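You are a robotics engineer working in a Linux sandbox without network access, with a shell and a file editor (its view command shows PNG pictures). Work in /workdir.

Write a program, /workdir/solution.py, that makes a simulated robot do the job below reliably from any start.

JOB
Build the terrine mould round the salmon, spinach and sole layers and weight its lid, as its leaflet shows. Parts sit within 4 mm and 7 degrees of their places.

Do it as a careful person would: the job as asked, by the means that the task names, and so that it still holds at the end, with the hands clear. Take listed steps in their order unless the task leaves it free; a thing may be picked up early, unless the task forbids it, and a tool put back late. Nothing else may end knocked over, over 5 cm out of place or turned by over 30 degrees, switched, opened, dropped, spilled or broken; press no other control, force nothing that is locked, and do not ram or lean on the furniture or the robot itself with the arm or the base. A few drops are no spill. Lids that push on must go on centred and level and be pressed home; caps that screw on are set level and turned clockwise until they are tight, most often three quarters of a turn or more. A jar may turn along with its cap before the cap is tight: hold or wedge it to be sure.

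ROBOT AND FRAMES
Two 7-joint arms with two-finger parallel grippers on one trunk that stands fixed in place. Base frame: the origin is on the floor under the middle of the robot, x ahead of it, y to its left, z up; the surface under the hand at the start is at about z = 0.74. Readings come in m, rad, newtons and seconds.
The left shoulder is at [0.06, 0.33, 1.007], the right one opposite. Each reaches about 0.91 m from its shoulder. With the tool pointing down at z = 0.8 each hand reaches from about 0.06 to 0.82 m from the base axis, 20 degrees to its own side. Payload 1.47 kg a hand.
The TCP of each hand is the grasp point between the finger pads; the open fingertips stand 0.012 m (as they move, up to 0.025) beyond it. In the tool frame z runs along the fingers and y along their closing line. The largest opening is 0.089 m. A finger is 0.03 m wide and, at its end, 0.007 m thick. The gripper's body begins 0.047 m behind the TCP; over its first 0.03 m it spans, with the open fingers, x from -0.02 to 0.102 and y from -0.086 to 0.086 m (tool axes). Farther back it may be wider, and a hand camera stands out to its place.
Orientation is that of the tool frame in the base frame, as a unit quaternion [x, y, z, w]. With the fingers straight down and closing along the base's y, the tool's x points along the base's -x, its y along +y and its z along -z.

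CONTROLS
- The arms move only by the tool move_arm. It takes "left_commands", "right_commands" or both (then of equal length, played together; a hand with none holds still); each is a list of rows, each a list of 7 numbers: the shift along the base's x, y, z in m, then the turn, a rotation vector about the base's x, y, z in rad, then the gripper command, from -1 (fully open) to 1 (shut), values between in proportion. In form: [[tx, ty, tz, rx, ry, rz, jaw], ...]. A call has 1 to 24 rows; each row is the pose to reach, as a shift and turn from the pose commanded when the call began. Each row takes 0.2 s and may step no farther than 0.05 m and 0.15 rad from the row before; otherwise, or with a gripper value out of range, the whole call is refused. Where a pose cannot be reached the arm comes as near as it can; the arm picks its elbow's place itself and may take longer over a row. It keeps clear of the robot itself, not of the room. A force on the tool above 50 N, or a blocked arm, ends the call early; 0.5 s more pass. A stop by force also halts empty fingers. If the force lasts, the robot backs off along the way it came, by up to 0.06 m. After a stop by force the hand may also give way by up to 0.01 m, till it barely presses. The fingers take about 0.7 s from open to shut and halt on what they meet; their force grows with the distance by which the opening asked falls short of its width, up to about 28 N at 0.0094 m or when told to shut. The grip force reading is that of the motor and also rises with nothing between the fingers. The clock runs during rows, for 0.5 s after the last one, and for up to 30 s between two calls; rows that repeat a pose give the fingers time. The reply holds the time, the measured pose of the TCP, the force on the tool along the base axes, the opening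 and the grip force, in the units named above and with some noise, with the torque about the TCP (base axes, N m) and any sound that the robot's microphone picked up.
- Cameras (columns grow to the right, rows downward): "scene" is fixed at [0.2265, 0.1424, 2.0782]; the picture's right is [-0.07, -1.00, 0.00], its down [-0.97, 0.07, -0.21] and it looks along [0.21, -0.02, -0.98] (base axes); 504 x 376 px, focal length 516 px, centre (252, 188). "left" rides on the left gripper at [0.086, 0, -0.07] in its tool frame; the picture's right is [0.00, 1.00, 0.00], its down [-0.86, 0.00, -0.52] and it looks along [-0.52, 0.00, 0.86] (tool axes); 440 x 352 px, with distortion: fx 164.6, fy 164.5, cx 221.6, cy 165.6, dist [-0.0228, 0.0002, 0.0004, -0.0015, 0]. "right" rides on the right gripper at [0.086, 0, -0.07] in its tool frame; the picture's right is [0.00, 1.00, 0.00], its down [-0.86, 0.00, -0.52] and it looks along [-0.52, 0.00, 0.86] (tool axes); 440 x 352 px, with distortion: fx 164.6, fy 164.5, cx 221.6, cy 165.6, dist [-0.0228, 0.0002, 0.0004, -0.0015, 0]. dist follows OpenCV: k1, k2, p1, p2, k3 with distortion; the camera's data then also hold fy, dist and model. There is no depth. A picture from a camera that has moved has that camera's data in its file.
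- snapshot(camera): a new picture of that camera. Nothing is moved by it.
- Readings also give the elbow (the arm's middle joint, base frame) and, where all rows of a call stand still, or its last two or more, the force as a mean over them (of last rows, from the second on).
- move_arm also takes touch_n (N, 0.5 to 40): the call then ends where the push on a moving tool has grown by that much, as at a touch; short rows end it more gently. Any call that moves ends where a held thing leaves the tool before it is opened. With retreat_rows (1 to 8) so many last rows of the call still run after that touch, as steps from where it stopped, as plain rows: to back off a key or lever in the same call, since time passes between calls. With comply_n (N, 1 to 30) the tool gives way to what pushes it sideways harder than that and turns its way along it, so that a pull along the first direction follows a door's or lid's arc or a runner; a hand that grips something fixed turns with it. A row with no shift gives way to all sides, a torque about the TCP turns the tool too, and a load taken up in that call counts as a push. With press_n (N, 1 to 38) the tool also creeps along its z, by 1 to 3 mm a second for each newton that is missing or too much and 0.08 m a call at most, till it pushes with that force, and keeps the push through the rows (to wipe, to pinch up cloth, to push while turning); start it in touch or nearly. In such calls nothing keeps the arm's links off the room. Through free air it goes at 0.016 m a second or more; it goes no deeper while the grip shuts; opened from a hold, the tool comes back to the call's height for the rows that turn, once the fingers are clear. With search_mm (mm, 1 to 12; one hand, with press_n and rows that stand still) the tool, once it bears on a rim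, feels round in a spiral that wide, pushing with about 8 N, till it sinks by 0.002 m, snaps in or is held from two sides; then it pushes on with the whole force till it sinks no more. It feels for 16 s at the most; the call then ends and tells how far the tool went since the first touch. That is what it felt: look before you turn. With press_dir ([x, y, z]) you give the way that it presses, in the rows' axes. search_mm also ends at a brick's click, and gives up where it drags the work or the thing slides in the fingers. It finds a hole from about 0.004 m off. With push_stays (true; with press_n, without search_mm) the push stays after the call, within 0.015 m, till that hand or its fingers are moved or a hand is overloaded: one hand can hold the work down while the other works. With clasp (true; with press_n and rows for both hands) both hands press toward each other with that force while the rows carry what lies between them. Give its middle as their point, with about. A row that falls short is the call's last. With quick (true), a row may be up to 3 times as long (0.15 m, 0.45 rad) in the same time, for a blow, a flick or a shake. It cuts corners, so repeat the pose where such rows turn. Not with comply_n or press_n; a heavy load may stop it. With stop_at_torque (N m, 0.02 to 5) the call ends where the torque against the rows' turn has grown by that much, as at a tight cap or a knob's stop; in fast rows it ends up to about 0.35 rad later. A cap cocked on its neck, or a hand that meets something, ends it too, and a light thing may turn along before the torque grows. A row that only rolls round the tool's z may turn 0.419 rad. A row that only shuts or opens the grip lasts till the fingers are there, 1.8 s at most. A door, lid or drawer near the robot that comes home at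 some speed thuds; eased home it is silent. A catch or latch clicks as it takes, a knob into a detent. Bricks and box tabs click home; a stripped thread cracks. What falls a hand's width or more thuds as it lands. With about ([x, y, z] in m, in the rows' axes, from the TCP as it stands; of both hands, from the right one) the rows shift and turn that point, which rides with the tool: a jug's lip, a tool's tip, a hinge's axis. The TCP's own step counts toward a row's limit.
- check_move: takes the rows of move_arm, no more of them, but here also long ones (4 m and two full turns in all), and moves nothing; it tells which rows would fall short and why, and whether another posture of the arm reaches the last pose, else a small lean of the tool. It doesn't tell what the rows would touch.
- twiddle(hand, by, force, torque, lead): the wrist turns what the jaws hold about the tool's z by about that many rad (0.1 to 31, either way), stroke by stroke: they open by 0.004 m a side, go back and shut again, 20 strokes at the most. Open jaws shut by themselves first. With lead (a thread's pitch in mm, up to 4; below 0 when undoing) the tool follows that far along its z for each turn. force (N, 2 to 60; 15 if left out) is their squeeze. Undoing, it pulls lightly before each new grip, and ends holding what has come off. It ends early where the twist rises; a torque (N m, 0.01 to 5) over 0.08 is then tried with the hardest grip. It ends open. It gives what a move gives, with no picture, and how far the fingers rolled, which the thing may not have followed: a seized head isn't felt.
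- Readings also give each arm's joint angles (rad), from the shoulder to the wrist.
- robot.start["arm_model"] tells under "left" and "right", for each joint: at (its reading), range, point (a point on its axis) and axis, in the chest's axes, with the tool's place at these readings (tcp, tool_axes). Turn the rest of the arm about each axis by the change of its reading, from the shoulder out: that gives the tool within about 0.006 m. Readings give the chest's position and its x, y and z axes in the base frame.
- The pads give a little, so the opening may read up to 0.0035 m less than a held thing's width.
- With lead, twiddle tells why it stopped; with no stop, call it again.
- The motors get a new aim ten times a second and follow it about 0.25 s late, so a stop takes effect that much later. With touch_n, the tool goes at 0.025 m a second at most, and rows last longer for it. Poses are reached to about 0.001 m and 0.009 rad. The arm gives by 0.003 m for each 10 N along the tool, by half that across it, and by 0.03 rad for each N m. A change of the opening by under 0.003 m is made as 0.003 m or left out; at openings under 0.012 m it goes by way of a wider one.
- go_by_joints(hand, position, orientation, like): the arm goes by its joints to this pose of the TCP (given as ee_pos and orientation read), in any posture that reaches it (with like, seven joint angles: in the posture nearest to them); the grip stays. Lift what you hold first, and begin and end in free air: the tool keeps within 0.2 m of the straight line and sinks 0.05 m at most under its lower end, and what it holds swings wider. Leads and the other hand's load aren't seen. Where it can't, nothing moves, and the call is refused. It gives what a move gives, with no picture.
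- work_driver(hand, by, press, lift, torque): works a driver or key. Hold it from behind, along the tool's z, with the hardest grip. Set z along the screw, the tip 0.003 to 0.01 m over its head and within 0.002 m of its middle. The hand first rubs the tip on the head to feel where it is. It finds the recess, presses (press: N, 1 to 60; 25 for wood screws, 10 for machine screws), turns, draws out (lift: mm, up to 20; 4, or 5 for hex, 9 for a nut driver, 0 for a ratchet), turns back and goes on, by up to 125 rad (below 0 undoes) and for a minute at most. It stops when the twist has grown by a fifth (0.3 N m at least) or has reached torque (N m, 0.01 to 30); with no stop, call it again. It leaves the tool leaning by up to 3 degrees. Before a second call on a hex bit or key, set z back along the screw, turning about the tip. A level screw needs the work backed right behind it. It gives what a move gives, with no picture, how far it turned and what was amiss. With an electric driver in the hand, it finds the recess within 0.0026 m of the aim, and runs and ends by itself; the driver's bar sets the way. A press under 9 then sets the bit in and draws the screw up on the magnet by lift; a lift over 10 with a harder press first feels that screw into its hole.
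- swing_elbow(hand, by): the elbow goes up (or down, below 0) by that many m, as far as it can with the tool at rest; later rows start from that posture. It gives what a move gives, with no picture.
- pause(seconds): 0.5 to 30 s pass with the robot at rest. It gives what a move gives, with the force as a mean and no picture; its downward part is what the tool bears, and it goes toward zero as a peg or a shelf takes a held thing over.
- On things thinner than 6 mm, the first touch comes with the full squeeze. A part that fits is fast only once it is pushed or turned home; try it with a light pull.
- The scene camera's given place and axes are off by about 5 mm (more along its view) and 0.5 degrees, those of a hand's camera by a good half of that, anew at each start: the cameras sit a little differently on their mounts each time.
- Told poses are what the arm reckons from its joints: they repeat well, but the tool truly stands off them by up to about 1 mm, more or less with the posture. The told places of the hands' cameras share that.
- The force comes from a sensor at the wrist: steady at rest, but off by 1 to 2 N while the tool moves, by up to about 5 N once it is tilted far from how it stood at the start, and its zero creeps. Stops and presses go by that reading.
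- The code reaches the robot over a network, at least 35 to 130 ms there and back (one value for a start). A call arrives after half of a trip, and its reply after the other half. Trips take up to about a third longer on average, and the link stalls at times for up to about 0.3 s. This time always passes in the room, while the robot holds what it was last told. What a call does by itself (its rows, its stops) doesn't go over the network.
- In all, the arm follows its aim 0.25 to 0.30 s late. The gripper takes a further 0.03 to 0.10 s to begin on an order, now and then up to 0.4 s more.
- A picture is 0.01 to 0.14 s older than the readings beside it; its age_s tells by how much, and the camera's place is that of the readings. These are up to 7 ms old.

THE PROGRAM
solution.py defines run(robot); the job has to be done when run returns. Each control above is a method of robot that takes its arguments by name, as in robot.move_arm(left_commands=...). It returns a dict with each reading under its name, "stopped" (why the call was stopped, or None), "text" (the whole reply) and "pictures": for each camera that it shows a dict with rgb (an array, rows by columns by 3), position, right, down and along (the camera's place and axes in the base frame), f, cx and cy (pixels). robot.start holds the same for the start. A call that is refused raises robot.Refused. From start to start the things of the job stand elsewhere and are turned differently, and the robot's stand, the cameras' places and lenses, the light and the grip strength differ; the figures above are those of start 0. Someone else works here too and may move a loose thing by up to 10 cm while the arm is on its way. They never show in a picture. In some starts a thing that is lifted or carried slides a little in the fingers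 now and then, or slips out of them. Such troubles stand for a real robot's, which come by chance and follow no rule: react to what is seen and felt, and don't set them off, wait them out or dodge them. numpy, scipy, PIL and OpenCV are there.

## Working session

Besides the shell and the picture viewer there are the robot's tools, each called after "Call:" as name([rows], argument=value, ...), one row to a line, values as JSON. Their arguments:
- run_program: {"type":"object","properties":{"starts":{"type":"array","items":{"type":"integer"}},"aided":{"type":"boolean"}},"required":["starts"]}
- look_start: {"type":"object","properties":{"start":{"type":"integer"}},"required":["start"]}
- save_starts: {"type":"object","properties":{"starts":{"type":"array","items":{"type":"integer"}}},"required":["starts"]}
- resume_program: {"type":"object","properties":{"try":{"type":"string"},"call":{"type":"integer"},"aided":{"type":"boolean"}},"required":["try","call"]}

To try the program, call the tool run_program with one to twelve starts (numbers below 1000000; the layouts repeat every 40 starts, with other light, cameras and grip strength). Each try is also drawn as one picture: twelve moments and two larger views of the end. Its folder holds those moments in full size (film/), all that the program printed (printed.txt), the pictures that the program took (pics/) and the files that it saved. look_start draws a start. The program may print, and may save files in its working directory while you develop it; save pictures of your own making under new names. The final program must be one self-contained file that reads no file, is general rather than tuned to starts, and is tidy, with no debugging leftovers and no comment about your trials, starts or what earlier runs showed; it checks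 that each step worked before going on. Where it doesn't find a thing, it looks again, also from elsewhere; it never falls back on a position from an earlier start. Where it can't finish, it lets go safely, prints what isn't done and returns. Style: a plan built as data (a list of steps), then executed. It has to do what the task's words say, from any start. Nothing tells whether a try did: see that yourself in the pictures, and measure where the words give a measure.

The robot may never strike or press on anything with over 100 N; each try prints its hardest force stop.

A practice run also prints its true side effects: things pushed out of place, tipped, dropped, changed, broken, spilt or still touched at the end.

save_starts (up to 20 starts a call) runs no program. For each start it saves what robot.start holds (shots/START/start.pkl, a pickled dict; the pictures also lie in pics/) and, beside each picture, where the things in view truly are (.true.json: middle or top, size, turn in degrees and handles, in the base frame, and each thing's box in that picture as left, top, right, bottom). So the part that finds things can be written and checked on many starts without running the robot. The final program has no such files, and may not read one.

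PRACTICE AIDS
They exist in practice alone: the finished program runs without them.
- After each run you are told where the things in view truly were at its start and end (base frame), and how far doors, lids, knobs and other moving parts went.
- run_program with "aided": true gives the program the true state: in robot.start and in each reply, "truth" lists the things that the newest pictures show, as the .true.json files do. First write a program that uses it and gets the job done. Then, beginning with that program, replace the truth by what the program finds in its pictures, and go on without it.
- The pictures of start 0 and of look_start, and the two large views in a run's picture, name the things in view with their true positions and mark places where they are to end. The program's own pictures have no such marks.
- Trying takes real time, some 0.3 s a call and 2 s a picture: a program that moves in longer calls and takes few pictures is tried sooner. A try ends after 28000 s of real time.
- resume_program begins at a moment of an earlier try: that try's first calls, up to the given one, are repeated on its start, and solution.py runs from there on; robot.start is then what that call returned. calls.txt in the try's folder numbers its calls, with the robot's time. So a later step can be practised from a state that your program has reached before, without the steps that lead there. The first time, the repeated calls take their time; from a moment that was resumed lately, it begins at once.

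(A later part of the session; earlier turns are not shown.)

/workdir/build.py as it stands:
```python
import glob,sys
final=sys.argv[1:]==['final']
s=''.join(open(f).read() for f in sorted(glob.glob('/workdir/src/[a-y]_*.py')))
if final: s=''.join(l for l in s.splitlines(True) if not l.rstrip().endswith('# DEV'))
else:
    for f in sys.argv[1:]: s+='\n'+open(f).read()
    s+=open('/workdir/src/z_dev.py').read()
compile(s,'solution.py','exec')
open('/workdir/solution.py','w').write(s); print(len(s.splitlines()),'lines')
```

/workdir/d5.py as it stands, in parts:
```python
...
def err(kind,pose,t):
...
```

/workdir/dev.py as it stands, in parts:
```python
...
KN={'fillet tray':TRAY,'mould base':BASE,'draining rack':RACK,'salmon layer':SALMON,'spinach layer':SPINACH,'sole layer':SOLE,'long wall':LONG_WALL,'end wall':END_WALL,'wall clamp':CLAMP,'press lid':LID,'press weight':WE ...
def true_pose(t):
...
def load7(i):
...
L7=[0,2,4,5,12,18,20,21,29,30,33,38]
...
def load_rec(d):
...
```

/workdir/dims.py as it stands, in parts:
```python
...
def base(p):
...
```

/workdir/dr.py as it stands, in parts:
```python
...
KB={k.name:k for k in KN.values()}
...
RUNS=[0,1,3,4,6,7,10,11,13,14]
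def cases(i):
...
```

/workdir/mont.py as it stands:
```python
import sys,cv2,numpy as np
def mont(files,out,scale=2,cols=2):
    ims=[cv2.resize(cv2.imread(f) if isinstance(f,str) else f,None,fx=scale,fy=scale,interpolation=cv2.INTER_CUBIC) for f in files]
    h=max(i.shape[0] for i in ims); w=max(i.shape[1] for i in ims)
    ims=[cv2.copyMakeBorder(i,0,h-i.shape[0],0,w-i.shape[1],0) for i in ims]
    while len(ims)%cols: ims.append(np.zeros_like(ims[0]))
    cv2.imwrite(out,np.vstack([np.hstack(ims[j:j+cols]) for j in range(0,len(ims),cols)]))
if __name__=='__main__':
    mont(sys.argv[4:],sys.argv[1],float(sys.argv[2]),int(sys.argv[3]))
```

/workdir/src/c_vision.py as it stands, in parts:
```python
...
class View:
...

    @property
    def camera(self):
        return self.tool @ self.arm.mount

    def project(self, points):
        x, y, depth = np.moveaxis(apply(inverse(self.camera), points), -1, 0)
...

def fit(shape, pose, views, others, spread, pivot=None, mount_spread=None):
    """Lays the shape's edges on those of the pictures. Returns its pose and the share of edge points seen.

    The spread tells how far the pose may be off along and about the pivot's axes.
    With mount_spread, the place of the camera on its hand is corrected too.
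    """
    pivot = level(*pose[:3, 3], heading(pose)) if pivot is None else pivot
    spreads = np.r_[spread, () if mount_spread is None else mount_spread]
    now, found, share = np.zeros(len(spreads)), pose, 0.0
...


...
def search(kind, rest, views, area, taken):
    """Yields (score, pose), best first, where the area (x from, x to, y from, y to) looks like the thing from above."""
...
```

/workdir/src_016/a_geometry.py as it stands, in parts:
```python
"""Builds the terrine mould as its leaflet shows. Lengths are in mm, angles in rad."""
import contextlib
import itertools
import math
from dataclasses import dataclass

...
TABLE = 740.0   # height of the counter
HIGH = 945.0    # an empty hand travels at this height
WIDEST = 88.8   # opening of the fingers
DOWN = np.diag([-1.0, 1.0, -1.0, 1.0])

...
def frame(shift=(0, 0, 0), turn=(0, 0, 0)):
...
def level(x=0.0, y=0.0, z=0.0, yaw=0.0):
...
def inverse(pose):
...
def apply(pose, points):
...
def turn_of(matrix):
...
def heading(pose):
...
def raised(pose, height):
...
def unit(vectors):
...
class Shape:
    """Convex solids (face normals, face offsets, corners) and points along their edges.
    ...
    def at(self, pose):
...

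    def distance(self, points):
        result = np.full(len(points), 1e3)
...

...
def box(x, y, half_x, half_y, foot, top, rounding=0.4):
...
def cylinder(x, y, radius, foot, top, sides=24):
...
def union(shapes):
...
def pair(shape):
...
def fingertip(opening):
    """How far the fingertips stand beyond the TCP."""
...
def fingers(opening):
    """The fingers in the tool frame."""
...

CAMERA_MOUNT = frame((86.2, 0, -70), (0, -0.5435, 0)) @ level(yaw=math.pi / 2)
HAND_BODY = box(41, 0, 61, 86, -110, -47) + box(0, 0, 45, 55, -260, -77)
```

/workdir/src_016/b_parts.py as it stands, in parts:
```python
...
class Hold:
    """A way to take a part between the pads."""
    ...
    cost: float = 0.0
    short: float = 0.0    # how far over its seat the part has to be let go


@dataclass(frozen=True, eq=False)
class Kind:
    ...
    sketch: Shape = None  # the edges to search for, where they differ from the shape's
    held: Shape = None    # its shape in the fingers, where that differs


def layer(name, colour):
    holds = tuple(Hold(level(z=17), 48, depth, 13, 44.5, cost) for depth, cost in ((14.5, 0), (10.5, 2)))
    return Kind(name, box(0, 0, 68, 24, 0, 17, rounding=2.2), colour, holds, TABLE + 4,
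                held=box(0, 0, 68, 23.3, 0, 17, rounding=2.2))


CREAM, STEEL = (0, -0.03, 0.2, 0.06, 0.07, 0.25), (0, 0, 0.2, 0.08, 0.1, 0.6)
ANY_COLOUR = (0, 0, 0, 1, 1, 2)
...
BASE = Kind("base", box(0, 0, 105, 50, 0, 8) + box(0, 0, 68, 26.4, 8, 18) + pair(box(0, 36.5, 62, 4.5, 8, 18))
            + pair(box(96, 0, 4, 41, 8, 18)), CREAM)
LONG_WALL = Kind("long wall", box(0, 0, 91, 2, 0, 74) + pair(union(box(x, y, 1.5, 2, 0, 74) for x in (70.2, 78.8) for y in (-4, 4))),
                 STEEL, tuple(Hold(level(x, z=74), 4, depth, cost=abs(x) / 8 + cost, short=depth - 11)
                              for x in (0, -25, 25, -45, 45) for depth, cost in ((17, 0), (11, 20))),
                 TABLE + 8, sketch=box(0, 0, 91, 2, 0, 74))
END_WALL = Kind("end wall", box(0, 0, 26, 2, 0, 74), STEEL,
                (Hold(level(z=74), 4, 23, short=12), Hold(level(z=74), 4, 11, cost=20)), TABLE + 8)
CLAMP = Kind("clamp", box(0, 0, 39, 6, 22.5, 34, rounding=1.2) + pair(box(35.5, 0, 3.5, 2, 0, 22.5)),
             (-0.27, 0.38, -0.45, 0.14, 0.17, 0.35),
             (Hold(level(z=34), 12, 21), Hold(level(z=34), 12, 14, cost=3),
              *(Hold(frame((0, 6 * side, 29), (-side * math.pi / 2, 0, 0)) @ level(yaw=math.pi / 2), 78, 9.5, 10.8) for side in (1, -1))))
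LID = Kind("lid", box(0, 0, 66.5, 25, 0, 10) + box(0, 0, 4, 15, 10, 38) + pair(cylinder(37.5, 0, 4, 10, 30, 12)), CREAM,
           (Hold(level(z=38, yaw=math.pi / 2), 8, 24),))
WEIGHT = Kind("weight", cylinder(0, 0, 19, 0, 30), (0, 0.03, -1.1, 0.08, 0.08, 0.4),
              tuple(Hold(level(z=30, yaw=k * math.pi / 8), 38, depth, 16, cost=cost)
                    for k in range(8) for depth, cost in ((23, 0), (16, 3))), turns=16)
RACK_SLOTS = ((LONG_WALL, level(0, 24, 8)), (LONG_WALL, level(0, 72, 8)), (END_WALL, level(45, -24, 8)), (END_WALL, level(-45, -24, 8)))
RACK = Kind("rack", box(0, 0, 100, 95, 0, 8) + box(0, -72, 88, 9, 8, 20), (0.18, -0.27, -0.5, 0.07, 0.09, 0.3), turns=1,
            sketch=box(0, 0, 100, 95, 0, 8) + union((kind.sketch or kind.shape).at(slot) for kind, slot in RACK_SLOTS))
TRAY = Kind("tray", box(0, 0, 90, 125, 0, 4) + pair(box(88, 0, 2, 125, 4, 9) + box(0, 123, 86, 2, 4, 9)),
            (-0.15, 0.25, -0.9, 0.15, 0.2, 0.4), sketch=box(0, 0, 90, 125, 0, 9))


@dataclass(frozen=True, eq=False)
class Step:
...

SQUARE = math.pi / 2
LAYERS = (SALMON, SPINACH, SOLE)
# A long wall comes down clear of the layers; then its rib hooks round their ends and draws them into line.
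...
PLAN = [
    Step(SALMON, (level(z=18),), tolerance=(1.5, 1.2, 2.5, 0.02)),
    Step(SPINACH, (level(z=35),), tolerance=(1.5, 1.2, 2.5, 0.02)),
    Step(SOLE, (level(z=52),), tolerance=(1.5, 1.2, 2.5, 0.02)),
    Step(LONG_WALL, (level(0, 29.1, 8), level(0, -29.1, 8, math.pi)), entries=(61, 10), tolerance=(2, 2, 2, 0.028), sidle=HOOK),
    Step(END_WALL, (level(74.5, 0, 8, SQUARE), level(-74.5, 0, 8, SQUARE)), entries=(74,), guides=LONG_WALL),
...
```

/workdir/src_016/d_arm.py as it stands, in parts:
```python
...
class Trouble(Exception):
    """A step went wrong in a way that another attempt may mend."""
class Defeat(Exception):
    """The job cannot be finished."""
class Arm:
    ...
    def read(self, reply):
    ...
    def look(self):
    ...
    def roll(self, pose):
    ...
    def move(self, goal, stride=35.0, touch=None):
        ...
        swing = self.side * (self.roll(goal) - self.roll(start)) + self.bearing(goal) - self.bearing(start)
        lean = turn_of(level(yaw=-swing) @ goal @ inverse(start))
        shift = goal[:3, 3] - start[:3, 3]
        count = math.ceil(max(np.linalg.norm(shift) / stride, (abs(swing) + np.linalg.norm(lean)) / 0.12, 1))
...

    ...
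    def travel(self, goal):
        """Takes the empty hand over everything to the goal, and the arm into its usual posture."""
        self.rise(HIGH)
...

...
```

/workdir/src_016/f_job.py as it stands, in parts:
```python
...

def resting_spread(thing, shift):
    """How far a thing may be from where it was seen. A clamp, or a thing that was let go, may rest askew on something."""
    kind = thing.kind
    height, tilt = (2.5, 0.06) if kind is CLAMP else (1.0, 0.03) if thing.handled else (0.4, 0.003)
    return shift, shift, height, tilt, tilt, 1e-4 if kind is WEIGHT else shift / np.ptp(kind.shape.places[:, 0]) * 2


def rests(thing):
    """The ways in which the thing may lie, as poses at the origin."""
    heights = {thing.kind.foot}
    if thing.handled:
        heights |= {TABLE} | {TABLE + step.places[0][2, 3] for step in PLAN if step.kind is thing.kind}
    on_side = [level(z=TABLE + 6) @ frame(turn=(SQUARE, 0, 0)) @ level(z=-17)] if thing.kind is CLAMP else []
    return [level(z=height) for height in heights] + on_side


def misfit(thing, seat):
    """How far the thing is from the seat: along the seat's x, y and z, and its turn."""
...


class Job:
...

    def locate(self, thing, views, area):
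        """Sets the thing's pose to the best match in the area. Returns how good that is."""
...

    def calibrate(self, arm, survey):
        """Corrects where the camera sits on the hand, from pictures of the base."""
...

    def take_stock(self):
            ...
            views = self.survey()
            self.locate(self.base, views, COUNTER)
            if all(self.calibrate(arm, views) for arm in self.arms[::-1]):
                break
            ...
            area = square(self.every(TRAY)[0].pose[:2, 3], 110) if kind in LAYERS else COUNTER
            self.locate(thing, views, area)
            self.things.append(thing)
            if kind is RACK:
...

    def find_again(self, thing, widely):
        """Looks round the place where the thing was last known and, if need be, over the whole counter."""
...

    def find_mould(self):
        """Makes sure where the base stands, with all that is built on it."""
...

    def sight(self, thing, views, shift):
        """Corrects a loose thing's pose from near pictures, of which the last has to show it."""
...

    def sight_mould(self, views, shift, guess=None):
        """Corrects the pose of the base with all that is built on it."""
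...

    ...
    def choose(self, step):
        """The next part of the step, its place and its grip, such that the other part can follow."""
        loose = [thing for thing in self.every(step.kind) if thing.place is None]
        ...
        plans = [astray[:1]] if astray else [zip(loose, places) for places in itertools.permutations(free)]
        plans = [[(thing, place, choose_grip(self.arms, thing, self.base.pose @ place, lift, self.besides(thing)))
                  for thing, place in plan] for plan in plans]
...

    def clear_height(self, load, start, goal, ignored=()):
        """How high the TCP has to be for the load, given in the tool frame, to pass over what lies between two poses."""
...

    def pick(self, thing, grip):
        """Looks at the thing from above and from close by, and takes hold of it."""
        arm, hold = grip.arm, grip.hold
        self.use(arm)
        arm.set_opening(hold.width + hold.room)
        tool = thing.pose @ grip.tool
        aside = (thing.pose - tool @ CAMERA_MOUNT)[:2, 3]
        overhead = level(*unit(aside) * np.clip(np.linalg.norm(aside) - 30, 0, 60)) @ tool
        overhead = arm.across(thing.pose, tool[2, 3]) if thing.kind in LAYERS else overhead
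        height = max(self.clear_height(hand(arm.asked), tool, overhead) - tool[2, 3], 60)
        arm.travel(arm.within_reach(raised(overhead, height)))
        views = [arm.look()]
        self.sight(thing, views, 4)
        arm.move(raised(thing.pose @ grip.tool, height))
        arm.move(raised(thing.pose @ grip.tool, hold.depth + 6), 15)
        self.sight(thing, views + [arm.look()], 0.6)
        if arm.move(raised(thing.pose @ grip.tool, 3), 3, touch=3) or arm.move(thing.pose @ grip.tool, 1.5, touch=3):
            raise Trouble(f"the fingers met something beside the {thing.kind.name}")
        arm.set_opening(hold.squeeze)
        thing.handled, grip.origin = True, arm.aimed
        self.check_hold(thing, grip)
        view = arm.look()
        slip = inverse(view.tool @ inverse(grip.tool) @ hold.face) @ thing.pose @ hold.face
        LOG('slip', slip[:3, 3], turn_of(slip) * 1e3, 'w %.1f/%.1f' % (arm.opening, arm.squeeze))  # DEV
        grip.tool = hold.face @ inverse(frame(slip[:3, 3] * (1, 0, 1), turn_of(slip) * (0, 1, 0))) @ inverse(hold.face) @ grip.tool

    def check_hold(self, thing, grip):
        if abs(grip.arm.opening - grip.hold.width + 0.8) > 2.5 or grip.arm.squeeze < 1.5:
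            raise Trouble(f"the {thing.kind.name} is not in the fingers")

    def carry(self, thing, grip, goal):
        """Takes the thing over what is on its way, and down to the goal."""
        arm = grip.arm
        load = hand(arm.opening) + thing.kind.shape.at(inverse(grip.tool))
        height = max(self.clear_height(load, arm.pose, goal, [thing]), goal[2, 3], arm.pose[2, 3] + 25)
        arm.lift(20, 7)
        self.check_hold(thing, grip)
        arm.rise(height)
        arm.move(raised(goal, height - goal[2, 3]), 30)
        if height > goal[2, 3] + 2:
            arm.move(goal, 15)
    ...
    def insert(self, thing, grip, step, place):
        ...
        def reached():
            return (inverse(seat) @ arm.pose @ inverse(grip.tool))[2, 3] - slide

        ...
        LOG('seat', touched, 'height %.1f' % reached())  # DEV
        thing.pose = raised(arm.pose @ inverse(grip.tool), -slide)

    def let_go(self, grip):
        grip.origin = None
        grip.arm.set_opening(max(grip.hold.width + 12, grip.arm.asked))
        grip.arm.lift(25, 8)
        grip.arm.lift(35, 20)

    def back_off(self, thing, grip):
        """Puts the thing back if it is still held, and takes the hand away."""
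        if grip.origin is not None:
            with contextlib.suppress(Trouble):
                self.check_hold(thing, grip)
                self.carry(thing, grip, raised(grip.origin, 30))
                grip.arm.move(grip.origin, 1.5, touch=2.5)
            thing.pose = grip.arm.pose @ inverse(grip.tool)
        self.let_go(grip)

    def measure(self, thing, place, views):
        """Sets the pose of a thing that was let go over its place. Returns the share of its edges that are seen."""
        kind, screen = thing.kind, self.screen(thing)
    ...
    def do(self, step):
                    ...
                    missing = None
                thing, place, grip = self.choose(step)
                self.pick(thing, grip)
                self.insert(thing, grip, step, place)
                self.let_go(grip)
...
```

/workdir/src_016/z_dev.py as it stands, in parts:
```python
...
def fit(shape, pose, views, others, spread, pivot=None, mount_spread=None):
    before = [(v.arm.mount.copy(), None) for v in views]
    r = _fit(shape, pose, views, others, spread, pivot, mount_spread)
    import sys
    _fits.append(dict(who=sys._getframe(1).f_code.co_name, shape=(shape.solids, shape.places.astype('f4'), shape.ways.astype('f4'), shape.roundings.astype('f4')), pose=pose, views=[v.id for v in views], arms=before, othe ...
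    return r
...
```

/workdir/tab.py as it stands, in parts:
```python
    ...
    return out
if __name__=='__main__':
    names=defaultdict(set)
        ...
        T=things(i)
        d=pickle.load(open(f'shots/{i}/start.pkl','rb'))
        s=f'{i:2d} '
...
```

```bash
cd /workdir && python3 - <<'E'
def sub(p,a,b,n=1):
    s=open(p).read(); assert s.count(a)>=1,(p,a); assert n==0 or s.count(a)==n,(p,a,s.count(a)); open(p,'w').write(s.replace(a,b))
p='src/a_geometry.py'
sub(p,"import contextlib\n","import contextlib\nimport heapq\n")
sub(p,"DOWN = np.diag","SQUARE = math.pi / 2\nDOWN = np.diag")
sub(p,"""    def distance(self, points):""","""    @property
    def middle(self):
        return (self.places.min(0) + self.places.max(0)) / 2

    def distance(self, points):""")
sub(p,"level(yaw=math.pi / 2)","level(yaw=SQUARE)")
p='src/b_parts.py'
sub(p,"""    short: float = 0.0    # how far over its seat the part has to be let go
""","""    short: float = 0.0    # how far over its seat the part has to be let go
    lean: float = 0.0     # how far the fingers come in askew, and so tip the part as they shut
""")
sub(p,"""    held: Shape = None    # its shape in the fingers, where that differs
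""","""    held: Shape = None    # its shape in the fingers, where that differs
    falls: tuple = ()     # the turns about its x in which it may lie, other than upright
    rescues: tuple = ()   # holds by which one hand takes it from there and offers it to the other


def sideways(x, y, z, yaw=0.0):
    \"\"\"The faces for holds from either side of a part.\"\"\"
    return [frame((x, y * side, z), (-side * SQUARE, 0, 0)) @ level(yaw=yaw) for side in (1, -1)]
""")
s=open(p).read()
a=s.index('LONG_WALL = Kind('); b=s.index('RACK_SLOTS =')
s=s[:a]+'''LONG_WALL = Kind("long wall", box(0, 0, 91, 2, 0, 74) + pair(union(box(x, y, 1.5, 2, 0, 74) for x in (70.2, 78.8) for y in (-4, 4))),
                 STEEL, tuple(Hold(level(x, z=74), 4, depth, cost=abs(x) / 8 + cost, short=depth - 11)
                              for x in (0, -25, 25, -45, 45) for depth, cost in ((17, 0), (11, 20))),
                 TABLE + 8, sketch=box(0, 0, 91, 2, 0, 74), falls=(SQUARE / 2, SQUARE),
                 rescues=tuple(Hold(face, 74, depth, 14, cost=cost) for x in (-45, -25, 0, 25, 45)
                               for face in sideways(x, 2, 37) for depth, cost in ((12, 0), (6, 2))))
END_WALL = Kind("end wall", box(0, 0, 26, 2, 0, 74), STEEL,
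                (Hold(level(z=74), 4, 23, short=12), Hold(level(z=74), 4, 11, cost=20)), TABLE + 8, falls=(SQUARE / 2, SQUARE),
                rescues=tuple(Hold(face, 52, depth, 12, cost=abs(z - 32) / 10 + cost) for z in (8, 20, 32, 46, 60)
                              for face in sideways(0, 2, z, SQUARE) for depth, cost in ((12, 0), (7, 2), (3.6, 4))))
CLAMP = Kind("clamp", box(0, 0, 39, 6, 22.5, 34, rounding=1.2) + pair(box(35.5, 0, 3.5, 2, 0, 22.5)),
             (-0.27, 0.38, -0.45, 0.14, 0.17, 0.35),
             tuple(Hold(level(z=34), 12, depth, cost=cost + 60 * abs(lean), lean=lean)
                   for depth, cost in ((21, 0), (14, 3)) for lean in (0, -0.08, 0.08, -0.16, 0.16)),
             falls=(SQUARE, math.pi), rescues=(*(Hold(face, 78, 10, 10.8) for face in sideways(0, 6, 24, SQUARE)),
                                               Hold(frame(turn=(math.pi, 0, 0)) @ level(yaw=SQUARE), 78, 19, 10.8)))
LID = Kind("lid", box(0, 0, 66.5, 25, 0, 10) + box(0, 0, 4, 15, 10, 38) + pair(cylinder(37.5, 0, 4, 10, 30, 12)), CREAM,
           (Hold(level(z=38, yaw=SQUARE), 8, 24),))
WEIGHT = Kind("weight", cylinder(0, 0, 19, 0, 30), (0, 0.03, -1.1, 0.08, 0.08, 0.4),
              tuple(Hold(level(z=30, yaw=k * math.pi / 8), 38, depth, 16, cost=cost)
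                    for k in range(8) for depth, cost in ((23, 0), (16, 3))),
              turns=16, falls=(SQUARE,), rescues=tuple(Hold(face, 30, 27) for face in sideways(0, 19, 15)))
'''+s[b:]
s=s.replace('''RACK = Kind("rack", box(0, 0, 100, 95, 0, 8) + box(0, -72, 88, 9, 8, 20), (0.18, -0.27, -0.5, 0.07, 0.09, 0.3), turns=1,
''','''RACK = Kind("rack", box(0, 0, 100, 95, 0, 8) + union(box(x, y, 12, 9.5, 8, 20) for x in (-45, 45) for y in (-24, 24, 72))
            + union(box(x, -72, 42, 9.5, 8, 20) for x in (-53, 53)), (0.18, -0.27, -0.5, 0.07, 0.09, 0.3), turns=1,
''').replace("SQUARE = math.pi / 2\nLAYERS","LAYERS")
open(p,'w').write(s)

p='src/c_vision.py'
sub(p,"def fit(shape, pose, views, others, spread, pivot=None, mount_spread=None):","def fit(shape, pose, views, others, spread, mount_spread=None):")
sub(p,"The spread tells how far the pose may be off along and about the pivot's axes.","The spread tells how far the pose may be off along and about level axes through the middle of its foot.")
sub(p,"    pivot = level(*pose[:3, 3], heading(pose)) if pivot is None else pivot\n","    pivot = level(*apply(pose, shape.middle)[:2], apply(pose, shape.places)[:, 2].min(), heading(pose))\n")
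p='src/z_dev.py'
sub(p,"spread, pivot=None, mount_spread","spread, mount_spread"); sub(p,"spread, pivot, mount_spread","spread, mount_spread"); sub(p,"pivot=pivot, ","")

p='src/d_arm.py'
sub(p,"""        lean = turn_of(level(yaw=-swing) @ goal @ inverse(start))
""","""        swing = swing if np.linalg.norm(turn_of(goal @ inverse(start))) > 0.3 else 0.0
        lean = turn_of(level(yaw=-swing) @ goal @ inverse(start))
""")
sub(p,"Takes the empty hand over everything to the goal, and the arm into its usual posture.","Takes the hand over everything to the goal, and the arm into its usual posture.")
E
cat > src/e_grips.py <<'E'

# ---------------------------------------------------------------- choosing a grip

MEETING = (430, 0, 985)   # where one hand passes a part to the other


@dataclass(eq=False)
class Thing:
    kind: Kind
    pose: np.ndarray
    place: np.ndarray = None   # where it belongs on the base, once it is there
    disturbed: bool = False

    @property
    def shape(self):
        return self.kind.shape.at(self.pose)


@dataclass(eq=False)
class Grip:
    cost: float
    arm: Arm
    hold: Hold
    tool: np.ndarray            # the tool's pose on the part
    flip: np.ndarray = None     # the part's turn on its place
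    origin: np.ndarray = None   # the tool's pose for putting the part back, while it holds on

    def taking(self, pose, out=0.0):
        """The tool's pose for taking the part at that pose, or so far out from it."""
        face = self.hold.face
        return pose @ face @ frame(turn=(self.hold.lean, 0, 0)) @ level(z=out) @ inverse(face) @ self.tool

    def part(self):
        return self.arm.pose @ inverse(self.tool)


def hand(opening):
    """The whole gripper with its camera and the wrist, in the tool frame."""
    return fingers(min(opening, WIDEST)) + HAND_BODY


def tool_on(hold, flipped, tilt):
    """The tool's pose on the part, leaning about the closing line, with the pads' bearing centred on the faces."""
    turn = level(yaw=math.pi * flipped) @ frame(turn=(0, tilt, 0)) @ DOWN
    pad = np.array(list(itertools.product(np.linspace(-15, 15, 31), [0], fingertip(hold.width) - np.arange(30))))
    pad = apply(turn, pad)
    height = -hold.depth - pad[:, 2].min()
    return hold.face @ level(-pad[pad[:, 2] + height < 0, 0].mean(), 0, height) @ turn


def reach_cost(arm, pose, lift):
    slack = min(arm.slack(pose), arm.slack(raised(pose, lift)))
    if slack < 3 or not 0.35 < arm.roll(pose) < 2 * math.pi - 0.35 or pose[2, 2] > -0.55:
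        return math.inf
    return max(25 - slack, 0) / 8 + 4 * math.acos(-max(pose[2, 2], -1)) ** 1.5


def corners_of(shape):
    return np.vstack([solid[2] for solid in shape.solids])


def nearness_cost(gripper, obstacle):
    finger_gap, body_gap = (min(part.distance(obstacle.places).min(), obstacle.distance(corners_of(part)).min())
                            for part in (Shape(gripper.solids[:-2]), Shape(gripper.solids[-2:])))
    return math.inf if finger_gap < 0.8 or body_gap < 3 else max(5 - finger_gap, 0) / 3 + max(15 - body_gap, 0) / 4


def crowding_cost(gripper, pose, things):
    """Grows as the gripper nears the counter, the things on it, or the leaflet that leans behind them."""
    gripper = gripper.at(pose)
    corners = corners_of(gripper)
    if corners[:, 2].min() < TABLE + 0.5:
        return math.inf
    near = [thing.shape for thing in things if np.linalg.norm(thing.pose[:2, 3] - pose[:2, 3]) < 300]
    back = max([pose[0, 3]] + [thing.pose[0, 3] for thing in things if abs(thing.pose[1, 3] - pose[1, 3]) < 150])
    beyond = (corners[:, 0] - 0.7 * (corners[:, 2] - TABLE)).max() - back
    return (nearness_cost(gripper, union(near)) if near else 0) + max(beyond - 20, 0) / 5


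def grips(arms, thing, others, seat=None, lift=0.0, giver=None):
    """Yields, best first, the grips that bring the thing down on the seat from that height.

    They take it as it lies, or out of the giver's fingers. Without a seat they are the grips for a giver.
    """
    kind, queue, hands, known = thing.kind, [], {}, {}
    flips = [level(yaw=2 * math.pi * k / kind.turns) for k in range(kind.turns)]
    for hold, flipped, tilt in itertools.product(kind.rescues if seat is None else kind.holds, (0, 1), np.radians(np.arange(-55, 56, 5))):
        if hold.lean if giver else (thing.pose @ hold.face)[2, 2] < 0.5:
            continue
        tool = tool_on(hold, flipped, tilt)
        for arm in arms:
            cost = hold.cost + (0 if giver else reach_cost(arm, Grip(0, arm, hold, tool).taking(thing.pose), 50))
            for flip in (flips[:1] if seat is None else flips) if cost < math.inf else ():
                more = 20 * abs(tilt) if seat is None else reach_cost(arm, seat @ flip @ tool, lift)
                queue.append((cost + more, len(queue), False, Grip(cost + more, arm, hold, tool, flip)))

    def gripper(opening):
        return hands.get(opening) or hands.setdefault(opening, hand(opening))

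    def crowding(opening, pose):
        key = (opening, pose.round(2).tobytes())
        return known[key] if key in known else known.setdefault(key, crowding_cost(gripper(opening), pose, others))

    heapq.heapify(queue)
    while queue and queue[0][0] < math.inf:
        _, number, checked, grip = heapq.heappop(queue)
        if checked:
            yield grip
            continue
        hold = grip.hold
        coming = gripper(hold.width + hold.room).at(grip.tool)
        if coming.distance(kind.shape.places).min() < 3:
            continue
        grip.cost += (nearness_cost(coming, gripper(giver.hold.width + giver.hold.room).at(giver.tool)) if giver
                      else crowding(hold.width + hold.room, grip.taking(thing.pose)))
        if seat is not None and grip.cost < math.inf:
            grip.cost += crowding(hold.width + 12, raised(seat @ grip.flip, hold.short) @ grip.tool)
        heapq.heappush(queue, (grip.cost, number, True, grip))


def choose_grips(arms, thing, others, seat, lift):
    """The grip that takes the thing to the seat; else a giver's and a taker's; else none."""
    for grip in grips(arms, thing, others, seat, lift):
        return [grip]
    pairs = [[giver, taker] for one, other in itertools.permutations(arms)
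             for giver in itertools.islice(grips([one], thing, others), 6)
             for taker in itertools.islice(grips([other], thing, others, seat, lift, giver), 1)]
    return min(pairs, key=effort, default=[])


def effort(chosen):
    return sum(grip.cost + 30 for grip in chosen) if chosen else 1e3


def meeting(giver, taker):
    """The part's pose in the air, with each hand coming from its own side and from above."""
    one, two = giver.tool[:3, 2], taker.tool[:3, 2]
    axes = [unit(two - one) * giver.arm.side, unit(one + two + 0.2 * taker.tool[:3, 0] * (one @ two < -0.9))]
    turn = frame(turn=Rotation.align_vectors([(0, 1, 0), (0, 0, -1)], axes, weights=(10, 1))[0].as_rotvec())
    return frame(MEETING) @ turn @ frame(-(giver.tool + taker.tool)[:3, 3] / 2)
E
python3 - <<'E'
p='/workdir/src/f_job.py'; s=open(p).read()
def sub(a,b):
    global s
    assert s.count(a)==1,(a,s.count(a)); s=s.replace(a,b)
def block(a,b,new):
    global s
    i=s.index(a); j=s.index(b,i); s=s[:i]+new+s[j:]
block('def resting_spread','def misfit','''def resting_spread(thing, shift):
    """How far a thing may be from where it was seen. A clamp, or a thing that was disturbed, may rest askew on something."""
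    kind = thing.kind
    height, tilt = (2.5, 0.06) if kind is CLAMP else (1.0, 0.03) if thing.disturbed else (0.4, 0.003)
    unturned = kind is WEIGHT and thing.pose[2, 2] > 0.9
    return shift, shift, height, tilt, tilt, 1e-4 if unturned else shift / np.ptp(kind.shape.places[:, 0]) * 2


def rests(kind, heights, tilt=(0, 0, 0)):
    """The ways in which a thing may lie at these heights, as poses over the origin."""
    poses = [frame(turn=tilt) @ frame(turn=(fall, 0, 0)) @ frame(-kind.shape.middle) for fall in (0, *kind.falls)]
    return [raised(pose, height - apply(pose, kind.shape.places)[:, 2].min()) for pose in poses for height in heights]


''')
block('    def locate(','    def calibrate','''    def locate(self, thing, views, area, even, askew=()):
        """The best match for the thing in the area, from those ways of lying: how good it is, and its pose."""
        kind, screen, matches = thing.kind, self.screen(thing), [(0.0, thing.pose)]
        guesses = [(score, pose, loose) for ways, loose in ((even, False), (askew, True)) for rest in ways
                   for score, pose in itertools.islice(search(kind, rest, views, area, screen), 3)]
        for score, pose, loose in sorted(guesses, key=lambda guess: -guess[0])[:14 if askew else 4]:
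            if loose:
                pose, _ = fit(kind.shape, pose, views, screen, (4, 4, 4, 0.12, 0.12, 0.06))
            pose, share = fit(kind.shape, pose, views, screen, resting_spread(Thing(kind, pose, None, thing.disturbed), 5 if kind is LONG_WALL else 3))
            places = apply(pose, kind.shape.places)
            free = (screen.distance(places[places[:, 2] > places[:, 2].mean()]) > 0.3).mean()
            matches.append((share * free * score ** 0.25 - 0.03 * loose, pose))
            LOG('  candidate', kind.name, apply(pose, kind.shape.middle), 'tilt %.0f' % np.degrees(np.arccos(min(pose[2, 2], 1))), loose, round(score, 2), round(share, 2), round(free, 2))  # DEV
        score, pose = max(matches, key=lambda match: match[0])
        LOG('locate', kind.name, apply(pose, kind.shape.middle), 'tilt %.0f' % np.degrees(np.arccos(min(pose[2, 2], 1))), round(np.degrees(heading(pose))), round(score, 2))  # DEV
        return score, pose

''')
sub("            self.locate(self.base, views, COUNTER)\n","            _, self.base.pose = next(search(BASE, level(z=TABLE), views, COUNTER, Shape()))\n")
sub("            self.locate(thing, views, area)\n","            _, thing.pose = self.locate(thing, views, area, rests(kind, [kind.foot]))\n")
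block('    def find_again(','    def find_mould','''    def find_near(self, thing, pose):
        kind, spot = thing.kind, apply(pose, thing.kind.shape.middle)
        heights = {TABLE, TABLE + 9, TABLE + 18, kind.foot, self.mould().places[:, 2].max()}
        heights |= {TABLE + step.places[0][2, 3] for step in PLAN if step.kind is kind}
        askew = [rest for tilt in ((0.3, 0, 0), (0, 0.3, 0)) for rest in rests(kind, [TABLE, TABLE + 9], tilt)]
        views = self.look_around(self.nearest(spot), spot, HIGH)
        return self.locate(thing, views, square(spot, 130), rests(kind, heights), askew)

    def find_again(self, thing, widely):
        """Looks round the place where the thing was last known and, if that leaves doubt, over the whole counter."""
        thing.disturbed = True
        matches = [self.find_near(thing, thing.pose)]
        if widely or matches[0][0] < 0.45:
            _, guess = self.locate(thing, self.survey(), COUNTER, rests(thing.kind, {TABLE, thing.kind.foot}))
            matches.append(self.find_near(thing, guess))
        score, pose = max(matches, key=lambda match: match[0])
        if score < 0.3:
            raise Trouble(f"the {thing.kind.name} was not found")
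        thing.pose = pose

''')
block('    def sight(self','    def sight_mould','''    def sight(self, thing, views, spread):
        """Corrects a loose thing's pose from near pictures, of which the last has to show it."""
        kind, screen = thing.kind, self.screen(thing)
        pose, _ = fit(kind.shape, thing.pose, views, screen, spread)
        _, share = fit(kind.shape, pose, views[-1:], screen, resting_spread(thing, 0.3))
        LOG('sight', kind.name, pose[:3, 3], pose[:3, 3] - thing.pose[:3, 3], turn_of(pose @ inverse(thing.pose)) * 1e3, round(share, 2))  # DEV
        if share < (0.38 if views[1:] else 0.45):
            raise Trouble(f"the {kind.name} is not where it was")
        thing.pose = pose

''')
block('        plans = [[(thing, place, choose_grip','    def clear_height','''        plans = [[(thing, place, choose_grips(self.arms, thing, self.besides(thing), self.base.pose @ place, lift))
                  for thing, place in plan] for plan in plans]
        plan = min(plans, key=lambda moves: sum(effort(chosen) for _, _, chosen in moves))
        thing, place, chosen = min(plan, key=lambda move: effort(move[2]))
        if not chosen:
            raise Defeat(f"no grip takes the {step.kind.name} to its place")
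        for grip in chosen: LOG('\\nCHOOSE', thing.kind.name, thing.pose[:3, 3], place[:3, 3], grip.arm.name, 'cost %.1f' % grip.cost, 'tilt %.0f' % np.degrees(np.arcsin((inverse(grip.hold.face) @ grip.tool)[2, 0])), 'depth', grip.hold.depth, 'lean', grip.hold.lean, 'at', grip.hold.face[:3, 3])  # DEV
        return thing, place, chosen

''')
sub("its place and its grip,","its place and its grips,")
block('    def pick(','    def check_hold','''    def pick(self, thing, grip):
        """Looks at the thing from above, and takes it."""
        arm = grip.arm
        self.use(arm)
        arm.set_opening(grip.hold.width + grip.hold.room)
        tool = grip.taking(thing.pose)
        aside = (thing.shape.middle - (tool @ CAMERA_MOUNT)[:3, 3])[:2]
        overhead = level(*unit(aside) * np.clip(np.linalg.norm(aside) - 30, 0, 60)) @ tool
        overhead = arm.across(thing.pose, tool[2, 3]) if thing.kind in LAYERS else overhead
        height = max(self.clear_height(hand(arm.asked), tool, overhead) - tool[2, 3], 60)
        arm.travel(arm.within_reach(raised(overhead, height)))
        view = arm.look()
        self.sight(thing, [view], resting_spread(thing, 4))
        arm.move(raised(grip.taking(thing.pose), height))
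        self.take(thing, grip, view)

    def take(self, thing, grip, view):
        """Looks at the thing again from close by, and shuts the fingers on it."""
        arm, hold = grip.arm, grip.hold
        arm.move(grip.taking(thing.pose, hold.depth + 6), 15)
        self.sight(thing, [view, arm.look()], resting_spread(thing, 0.6))
        if arm.move(grip.taking(thing.pose, 3), 3, touch=3) or arm.move(grip.taking(thing.pose), 1.5, touch=3):
            raise Trouble(f"the fingers met something beside the {thing.kind.name}")
        arm.set_opening(hold.squeeze)
        thing.disturbed, grip.origin = True, arm.aimed
        self.check_hold(thing, grip)
        slip = inverse(arm.look().tool @ inverse(grip.tool) @ hold.face) @ thing.pose @ hold.face
        LOG('slip', slip[:3, 3], turn_of(slip) * 1e3, 'w %.1f/%.1f' % (arm.opening, arm.squeeze))  # DEV
        grip.tool = hold.face @ inverse(frame(slip[:3, 3] * (1, 0, 1), turn_of(slip) * (0, 1, 0))) @ inverse(hold.face) @ grip.tool

    def hand_over(self, thing, giver, taker, place):
        """The taker gets the thing out of the giver's fingers, and brings it upright."""
        spot, upright = thing.shape.middle, self.base.pose @ place @ taker.flip
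        giver.arm.lift(20, 7)
        self.check_hold(thing, giver)
        helper = Thing(Kind("hand", hand(giver.hold.width), ANY_COLOUR), meeting(giver, taker) @ giver.tool)
        self.things.append(helper)
        try:
            giver.arm.travel(helper.pose)
            self.check_hold(thing, giver)
            helper.pose, thing.pose = giver.arm.pose, giver.part()
            taker.arm.set_opening(taker.hold.width + taker.hold.room)
            taker.arm.travel(taker.taking(thing.pose, 70))
            view = taker.arm.look()
            self.sight(thing, [view], (2.5, 2.5, 2.5, 0.05, 0.05, 0.05))
            self.take(thing, taker, view)
        except Trouble:
            self.let_go(taker)
            taker.arm.park()
            giver.arm.travel(raised(giver.origin, 150))
            raise
        finally:
            self.things.remove(helper)
        self.let_go(giver)
        giver.arm.park()
        taker.origin = level(*spot[:2], TABLE, heading(upright)) @ taker.tool
        taker.arm.travel(raised(upright @ taker.tool, 150))

''')
block('    def let_go(','    def measure','''    def let_go(self, grip):
        arm, grip.origin = grip.arm, None
        arm.set_opening(max(grip.hold.width + 12, arm.asked))
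        out = (grip.part() @ grip.hold.face)[:3, 2]
        arm.move(level(*out * 25) @ arm.aimed, 8)
        arm.move(level(*out * 35) @ arm.aimed, 20)

    def back_off(self, thing, grip):
        """Puts the thing back if it is still held, and takes the hand away."""
        if grip.origin is not None:
            with contextlib.suppress(Trouble):
                self.check_hold(thing, grip)
                self.carry(thing, grip, raised(grip.origin, 30))
                grip.arm.move(grip.origin, 1.5, touch=2.5)
            thing.pose = grip.part()
        self.let_go(grip)

''')
sub("        thing.pose = raised(arm.pose @ inverse(grip.tool), -slide)","        thing.pose = raised(grip.part(), -slide)")
sub("(inverse(seat) @ arm.pose @ inverse(grip.tool))[2, 3]","(inverse(seat) @ grip.part())[2, 3]")
sub('''                thing, place, grip = self.choose(step)
                self.pick(thing, grip)
''','''                thing, place, (grip, *takers) = self.choose(step)
                self.pick(thing, grip)
                for taker in takers:
                    self.hand_over(thing, grip, taker, place)
                    grip = taker
''')
open(p,'w').write(s)
E
cat > t5.py <<'E'
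from dev import *
import tab
class R: pass
def mk(i):
    r=R(); r.start=pickle.load(open(f'shots/{i}/start.pkl','rb')); return [Arm(r,'left'),Arm(r,'right')]
def layout(i):
    T=load7(i)[2] if i in L7 else tab.things(i)
    out=[]
    for t in T:
        if t['name'] in KN:
            p=true_pose(t)
            if t['tilt']>50: p=level(*p[:2,3],746,np.radians(-152+90))@frame(turn=(math.pi/2,0,0))@level(z=-17)
            if t['tilt']==6: p=raised(p,4)
            out.append(Thing(KN[t['name']],p))
    return out
def desc(g):
    return f"{g.arm.name[0]}{np.degrees(np.arcsin((inverse(g.hold.face)@g.tool)[2,0])):.0f}"+(f"o{g.hold.face[0,3]:.0f}" if g.hold.face[0,3] else '')+(f"L{g.hold.lean}" if g.hold.lean else '')+(f"({g.cost:.0f})" if g.cost>5 else '')
def one(i):
    arms=mk(i); things=layout(i); base=[t for t in things if t.kind is BASE][0]; t0=time.time(); line=f'{i:2d} '
    for st in PLAN:
        ts=[t for t in things if t.kind is st.kind]
        if len(ts)<len(st.places): line+='? |'; continue
        res=[]
        for perm in itertools.permutations(st.places):
            gs=[choose_grips(arms,t,[o for o in things if o is not t],base.pose@p,max(st.entries,default=0)+14) for t,p in zip(ts,perm)]
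            res.append((sum(effort(g) for g in gs),gs,perm))
        _,gs,perm=min(res,key=lambda r:r[0])
        for t,g,p in zip(ts,gs,perm):
            line+=('>'.join(map(desc,g)) or 'NONE')+' '
            t.pose=base.pose@p
        line+='|'
    return line.replace('-0 ','0 ')+' %.0f'%(time.time()-t0)
if __name__=='__main__':
    from multiprocessing import Pool
    for l in Pool(2).imap(one,list(map(int,sys.argv[1:])) or range(40)): print(l,flush=True)
E
python3 build.py && OMP_NUM_THREADS=1 python3 t5.py
```

```text
1230 lines
 0 l0 |r-10 |l0 |l0 l0 |l0 l0 |l0 l15 |l0 |l5 l15 | 25
 1 r-5 |r0 |r0 |r0 l-5 |r0 r0 |r0 l0 |r0 |l5 r10 | 13
 2 r0 |r0 |r0 |r10 r15 |l-5 r55(11) |l-25 r45(9) |r15 |r15 r-5 | 10
 3 l0 |r0 |l0 |l0 l0 |l0 l0 |l-10 l0 |l0 |l5 r5 | 17
 4 r0 |r0 |r0 |r25 l-10 |l-5 r5 |r0 r0 |l25 |r-15 r0 | 14
 5 r0 |r-5 |r0 |l0 l0 |l0 l0 |l5 l0 |l0 |l10 r10 | 28
 6 r0 |r0 |r0 |l0 l0 |l0 l0 |l0 r0 |l0 |l0 r0 | 13
 7 r0 |r0 |r0 |r10 l-10 |l-5 r0 |r0 r0 |r0 |r5 r15 | 10
 8 r0 |r-5 |r0 |l0 l0 |l0 l-5 |r0 l5L0.08(7) |l0 |r20 r0 | 13
 9 r0 |r0 |l0 |l0 l0 |l0 l0 |l0 l0 |r0 |l15 r-5 | 24
10 l0 |l-10 |l0 |l0 l0 |l0 l0 |l0 l0 |l0 |l5 l20 | 23
11 r0 |r0 |r0 |r0 l0 |r0 l0 |r0 l0 |l0 |r10 l-5 | 18
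12 r0 |r5 |r0 |r15 l5 |l0 r0 |l0 r15 |r0 |r20 r15 | 11
13 r0 |r0 |r0 |l-5 l0 |l0 r5 |l-5 r0 |l0 |l15 r-5 | 13
14 r0 |r0 |r0 |l0 l0 |l0 r15 |l15 r15 |l0 |l0 r-5 | 16
15 r0 |r-5 |r0 |l-5 l0 |l0 l0 |l0 l15 |l0 |l15 l0 | 14
16 r0 |r0 |r0 |l-25 l-5 |l0 r0 |l0 r0 |r0 |r0 r15 | 17
17 l0 |r-5 |l0 |l0 l0 |l0 l0 |l0 l0 |r0 |l10(5) l10 | 42
18 r0 |r0 |l0 |l0 l0 |l0 l0 |l0 l0 |l0 |r15 l15 | 24
19 r0 |r5 |l0 |l0 l0 |l0 l0 |l0 l0 |l0 |l15 r5 | 22
20 r0 |r0 |r0 |l-15 l0 |l-15 l0 |l0 r0 |l-5 |l15 l25 | 12
21 r-5 |r5 |r-10 |r50o25(13) l0 |l5 l5 |l0 r0 |l0 |l20(6) r35 | 11
22 r0 |r0 |r0 |l0 l0 |l0 l0 |l0 l-10 |l0 |l15 r-5 | 14
23 l0 |l0 |l0 |l0 l0 |l0 l0 |r0 l0 |l0 |l5 l15 | 24
24 r0 |r-5 |r-5 |l-5 l0 |l-5 l0 |l0 r0 |r0 |r25 l15 | 12
25 r0 |r0 |r0 |l-15 l0 |l-10 l0 |r0 l0 |l0 |l10 l20 | 18
26 r10 |r-10 |r-10 |l-20 l0 |l-15 l0 |r0 l0 |r-10 |l10 l15 | 13
27 l0 |r0 |l0 |l0 l0 |l0 l0 |l0 l0 |l0 |l0 l15 | 22
28 l0 |r-5 |l0 |l0 l0 |l0 l0 |l-20 l0 |r0 |l0 r0 | 16
29 r0 |r0 |r0 |l0 l0 |l0 l0 |l0 l10 |l0 |r5 l15 | 29
30 r0 |r0 |r0 |l-15 l0 |l-15 l0 |l10>r0 l25 |r0 |r10 r0 | 24
31 r0 |r10 |r0 |l0 l0 |l0 r0 |l0 r0 |l0 |l10 r20 | 19
32 r0 |r0 |r0 |l0 l0 |r0 l0 |r0 r0 |l0 |r15 l-10 | 20
33 r0 |r0 |r0 |r10 l20 |r10 r0 |l0 r0 |r0 |l-15 r15 | 12
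34 r0 |r5 |l0 |l0 l0 |l0 l0 |l0 l0 |r0 |l20 l5 | 26
35 r0 |r5 |r5 |l0 l0 |r0 l0 |r0 l0 |l0 |r0 l-5 | 18
36 r0 |r-5 |r-15 |l0 l0 |l-5 l0 |r0 l0 |l0 |l20 r10 | 24
37 r0 |r0 |r0 |l0 l0 |l-5 l0 |r0 l5 |l0 |r15 l20 | 15
38 r-5 |r0 |r0 |l0 l0 |r0 l0 |l0 r0 |l0 |r5 r5 | 22
39 r0 |r0 |r0 |r40(6) l-20 |l-10 r10 |r0 r0 |r0 |r15(6) r0 | 18
```

```bash
cd /workdir && cat > d7.py <<'E'
from d5 import cases,KB,RUNS,err
from dev import *
from multiprocessing import Pool
def work(i):
    V=load_rec(f'017_start{i}')[0]; out=[]; prev=[]
    for d in cases(i):
        job=Job.__new__(Job); job.things=[Thing(KB[n],p) for n,p in d['things']]; thing=job.things[d['index']]; job.things+=prev
        job.base=job.things[0]; job.base.place=level(); thing.disturbed=True
        job.look_around=lambda *a:[V[k] for k in d['views']]; job.nearest=lambda s:None
        t0=time.time(); score,pose=job.find_near(thing,thing.pose); thing.pose=pose; prev.append(thing)
        e=err(thing.kind,pose,d['t'])
        out.append(f"{i} {d['kind']} {d['t']['tilt']}: {score:.2f} e {e[0]:.1f}/{e[1]:.0f} {time.time()-t0:.0f}s"+(' <<<' if e[0]>3.5 or e[1]>4 else ''))
    return out
if __name__=='__main__':
    for o in Pool(2).imap(work,list(map(int,sys.argv[1:])) or RUNS): print(' | '.join(o))
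E
OMP_NUM_THREADS=1 python3 d7.py
```

```text
0 long wall 0: 0.57 e 1.3/0 36s | 0 end wall 90: 0.54 e 3.2/1 23s | 0 end wall 0: 0.58 e 0.8/0 23s | 0 clamp 180: 0.56 e 1.8/1 21s | 0 weight 90: 0.77 e 2.1/0 11s | 0 lid 0: 0.54 e 1.8/1 11s | 0 sole layer 0: 0.73 e 1.3/1 8s
1 long wall 0: 0.48 e 0.8/0 33s | 1 end wall 0: 0.59 e 1.1/2 19s | 1 end wall 0: 0.65 e 1.3/1 22s | 1 clamp 180: 0.60 e 1.7/1 21s | 1 weight 0: 0.64 e 1.3/2 12s | 1 lid 0: 0.50 e 0.8/1 12s | 1 sole layer 7: 0.54 e 0.4/1 10s
3 long wall 0: 0.53 e 1.5/0 36s | 3 end wall 0: 0.54 e 1.3/0 16s | 3 clamp 176: 0.59 e 0.8/0 20s | 3 weight 0: 0.71 e 1.6/1 10s | 3 lid 0: 0.50 e 0.9/1 11s | 3 sole layer 16: 0.64 e 0.6/1 7s
4 long wall 0: 0.53 e 1.3/0 36s | 4 end wall 0: 0.62 e 0.7/0 19s | 4 end wall 4: 0.57 e 1.2/1 18s | 4 clamp 0: 0.61 e 1.4/2 19s | 4 weight 0: 0.82 e 2.2/2 6s | 4 lid 0: 0.61 e 2.1/0 6s | 4 sole layer 0: 0.77 e 1.6/1 6s
6 long wall 0: 0.55 e 1.3/0 21s | 6 end wall 0: 0.58 e 1.2/0 11s | 6 end wall 0: 0.67 e 1.5/0 12s | 6 clamp 180: 0.56 e 1.8/0 11s | 6 weight 90: 0.65 e 2.0/1 6s | 6 lid 0: 0.53 e 1.2/1 6s | 6 sole layer 176: 0.60 e 1.0/1 6s
7 long wall 47: 0.42 e 2.1/2 21s | 7 clamp 0: 0.69 e 1.2/2 11s | 7 weight 0: 0.78 e 1.3/1 6s | 7 lid 0: 0.57 e 1.2/1 6s | 7 sole layer 0: 0.77 e 1.5/1 6s
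10 long wall 0: 0.48 e 1.9/0 20s | 10 end wall 6: 0.57 e 2.0/6 12s <<< | 10 end wall 69: 0.48 e 3.1/1 12s | 10 clamp 90: 0.60 e 2.1/1 11s | 10 weight 0: 0.71 e 0.9/1 6s | 10 lid 0: 0.46 e 1.7/1 6s | 10 sole layer 23: 0.63 e 0.5/1 6s
11 long wall 0: 0.54 e 0.5/0 21s | 11 end wall 0: 0.62 e 1.1/0 12s | 11 clamp 90: 0.61 e 1.7/1 11s | 11 weight 0: 0.63 e 1.3/2 6s | 11 lid 0: 0.54 e 0.6/1 6s | 11 sole layer 0: 0.51 e 0.7/0 6s
13 long wall 0: 0.50 e 1.4/0 22s | 13 end wall 0: 0.59 e 1.2/0 13s | 13 end wall 15: 0.35 e 10.7/15 13s <<< | 13 clamp 90: 0.60 e 1.8/0 12s | 13 weight 0: 0.71 e 1.4/2 6s | 13 lid 22: 0.49 e 0.7/1 6s | 13 sole layer 17: 0.65 e 0.3/1 6s
14 long wall 0: 0.52 e 1.7/0 22s | 14 end wall 94: 0.72 e 1.6/1 13s | 14 end wall 0: 0.59 e 110.9/90 12s <<< | 14 clamp 0: 0.69 e 2.5/1 12s | 14 weight 180: 0.75 e 0.9/1 6s | 14 lid 11: 0.41 e 0.7/1 6s | 14 sole layer 3: 0.70 e 1.7/6 6s <<<
```

```bash
cd /workdir && python3 - <<'E'
p='/workdir/src/f_job.py'; s=open(p).read()
def sub(a,b):
    global s
    assert s.count(a)==1,(a,s.count(a)); s=s.replace(a,b)
def block(a,b,new):
    global s
    i=s.index(a); j=s.index(b,i); s=s[:i]+new+s[j:]
block('    def locate(','    def calibrate','''    def locate(self, thing, views, area, ways):
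        """The best match for the thing in the area, starting from these ways of lying: how good it is, and its pose."""
        kind, screen, matches = thing.kind, self.screen(thing), [(0.0, thing.pose)]
        guesses = [guess for rest in ways for guess in itertools.islice(search(kind, rest, views, area, screen), 3)]
        for score, guess in sorted(guesses, key=lambda guess: -guess[0])[:14 if thing.disturbed else 4]:
            starts = [(guess, 5 if kind is LONG_WALL else 3, 0.0)] if abs(guess[2, :3]).max() > 0.999 else []
            if thing.disturbed:
                starts.append((fit(kind.shape, guess, views, screen, (4, 4, 4, 0.13, 0.13, 0.06))[0], 2, 0.025))
            for pose, shift, doubt in starts:
                pose, share = fit(kind.shape, pose, views, screen, resting_spread(replace(thing, pose=pose), shift))
                places = apply(pose, kind.shape.places)
                free = (screen.distance(places[places[:, 2] > places[:, 2].mean()]) > 0.5).mean()
                matches.append((share * free * score ** 0.25 - doubt, pose))
                LOG('  candidate', kind.name, apply(pose, kind.shape.middle), 'tilt %.0f' % np.degrees(np.arccos(min(pose[2, 2], 1))), doubt, round(score, 2), round(share, 2), round(free, 2))  # DEV
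        score, pose = max(matches, key=lambda match: match[0])
        LOG('locate', kind.name, apply(pose, kind.shape.middle), 'tilt %.0f' % np.degrees(np.arccos(min(pose[2, 2], 1))), round(np.degrees(heading(pose))), round(score, 2))  # DEV
        return score, pose

''')
sub("rests(kind, heights), askew)","rests(kind, heights) + askew)")
open(p,'w').write(s)
p='/workdir/src/a_geometry.py'; s=open(p).read(); sub("import dataclass","import dataclass, replace"); open(p,'w').write(s)
p='/workdir/d7.py'; s=open(p).read()
sub('''out.append(f"{i} {d['kind']} {d['t']['tilt']}: {score:.2f} e {e[0]:.1f}/{e[1]:.0f} {time.time()-t0:.0f}s"''','''out.append(f"{d['kind'][:4]}{d['t']['tilt']} {score:.2f} {np.round(apply(pose,thing.kind.shape.middle)-np.array(d['t']['centre'])*1e3,1)}/{e[1]:.0f}".replace('  ',' ')''')
open(p,'w').write(s)
E
OMP_NUM_THREADS=1 python3 d7.py
```

```text
Still running in the background as job /tmp/bash_jobs.1000/1ccd803d52e5 (pid 4918).
```

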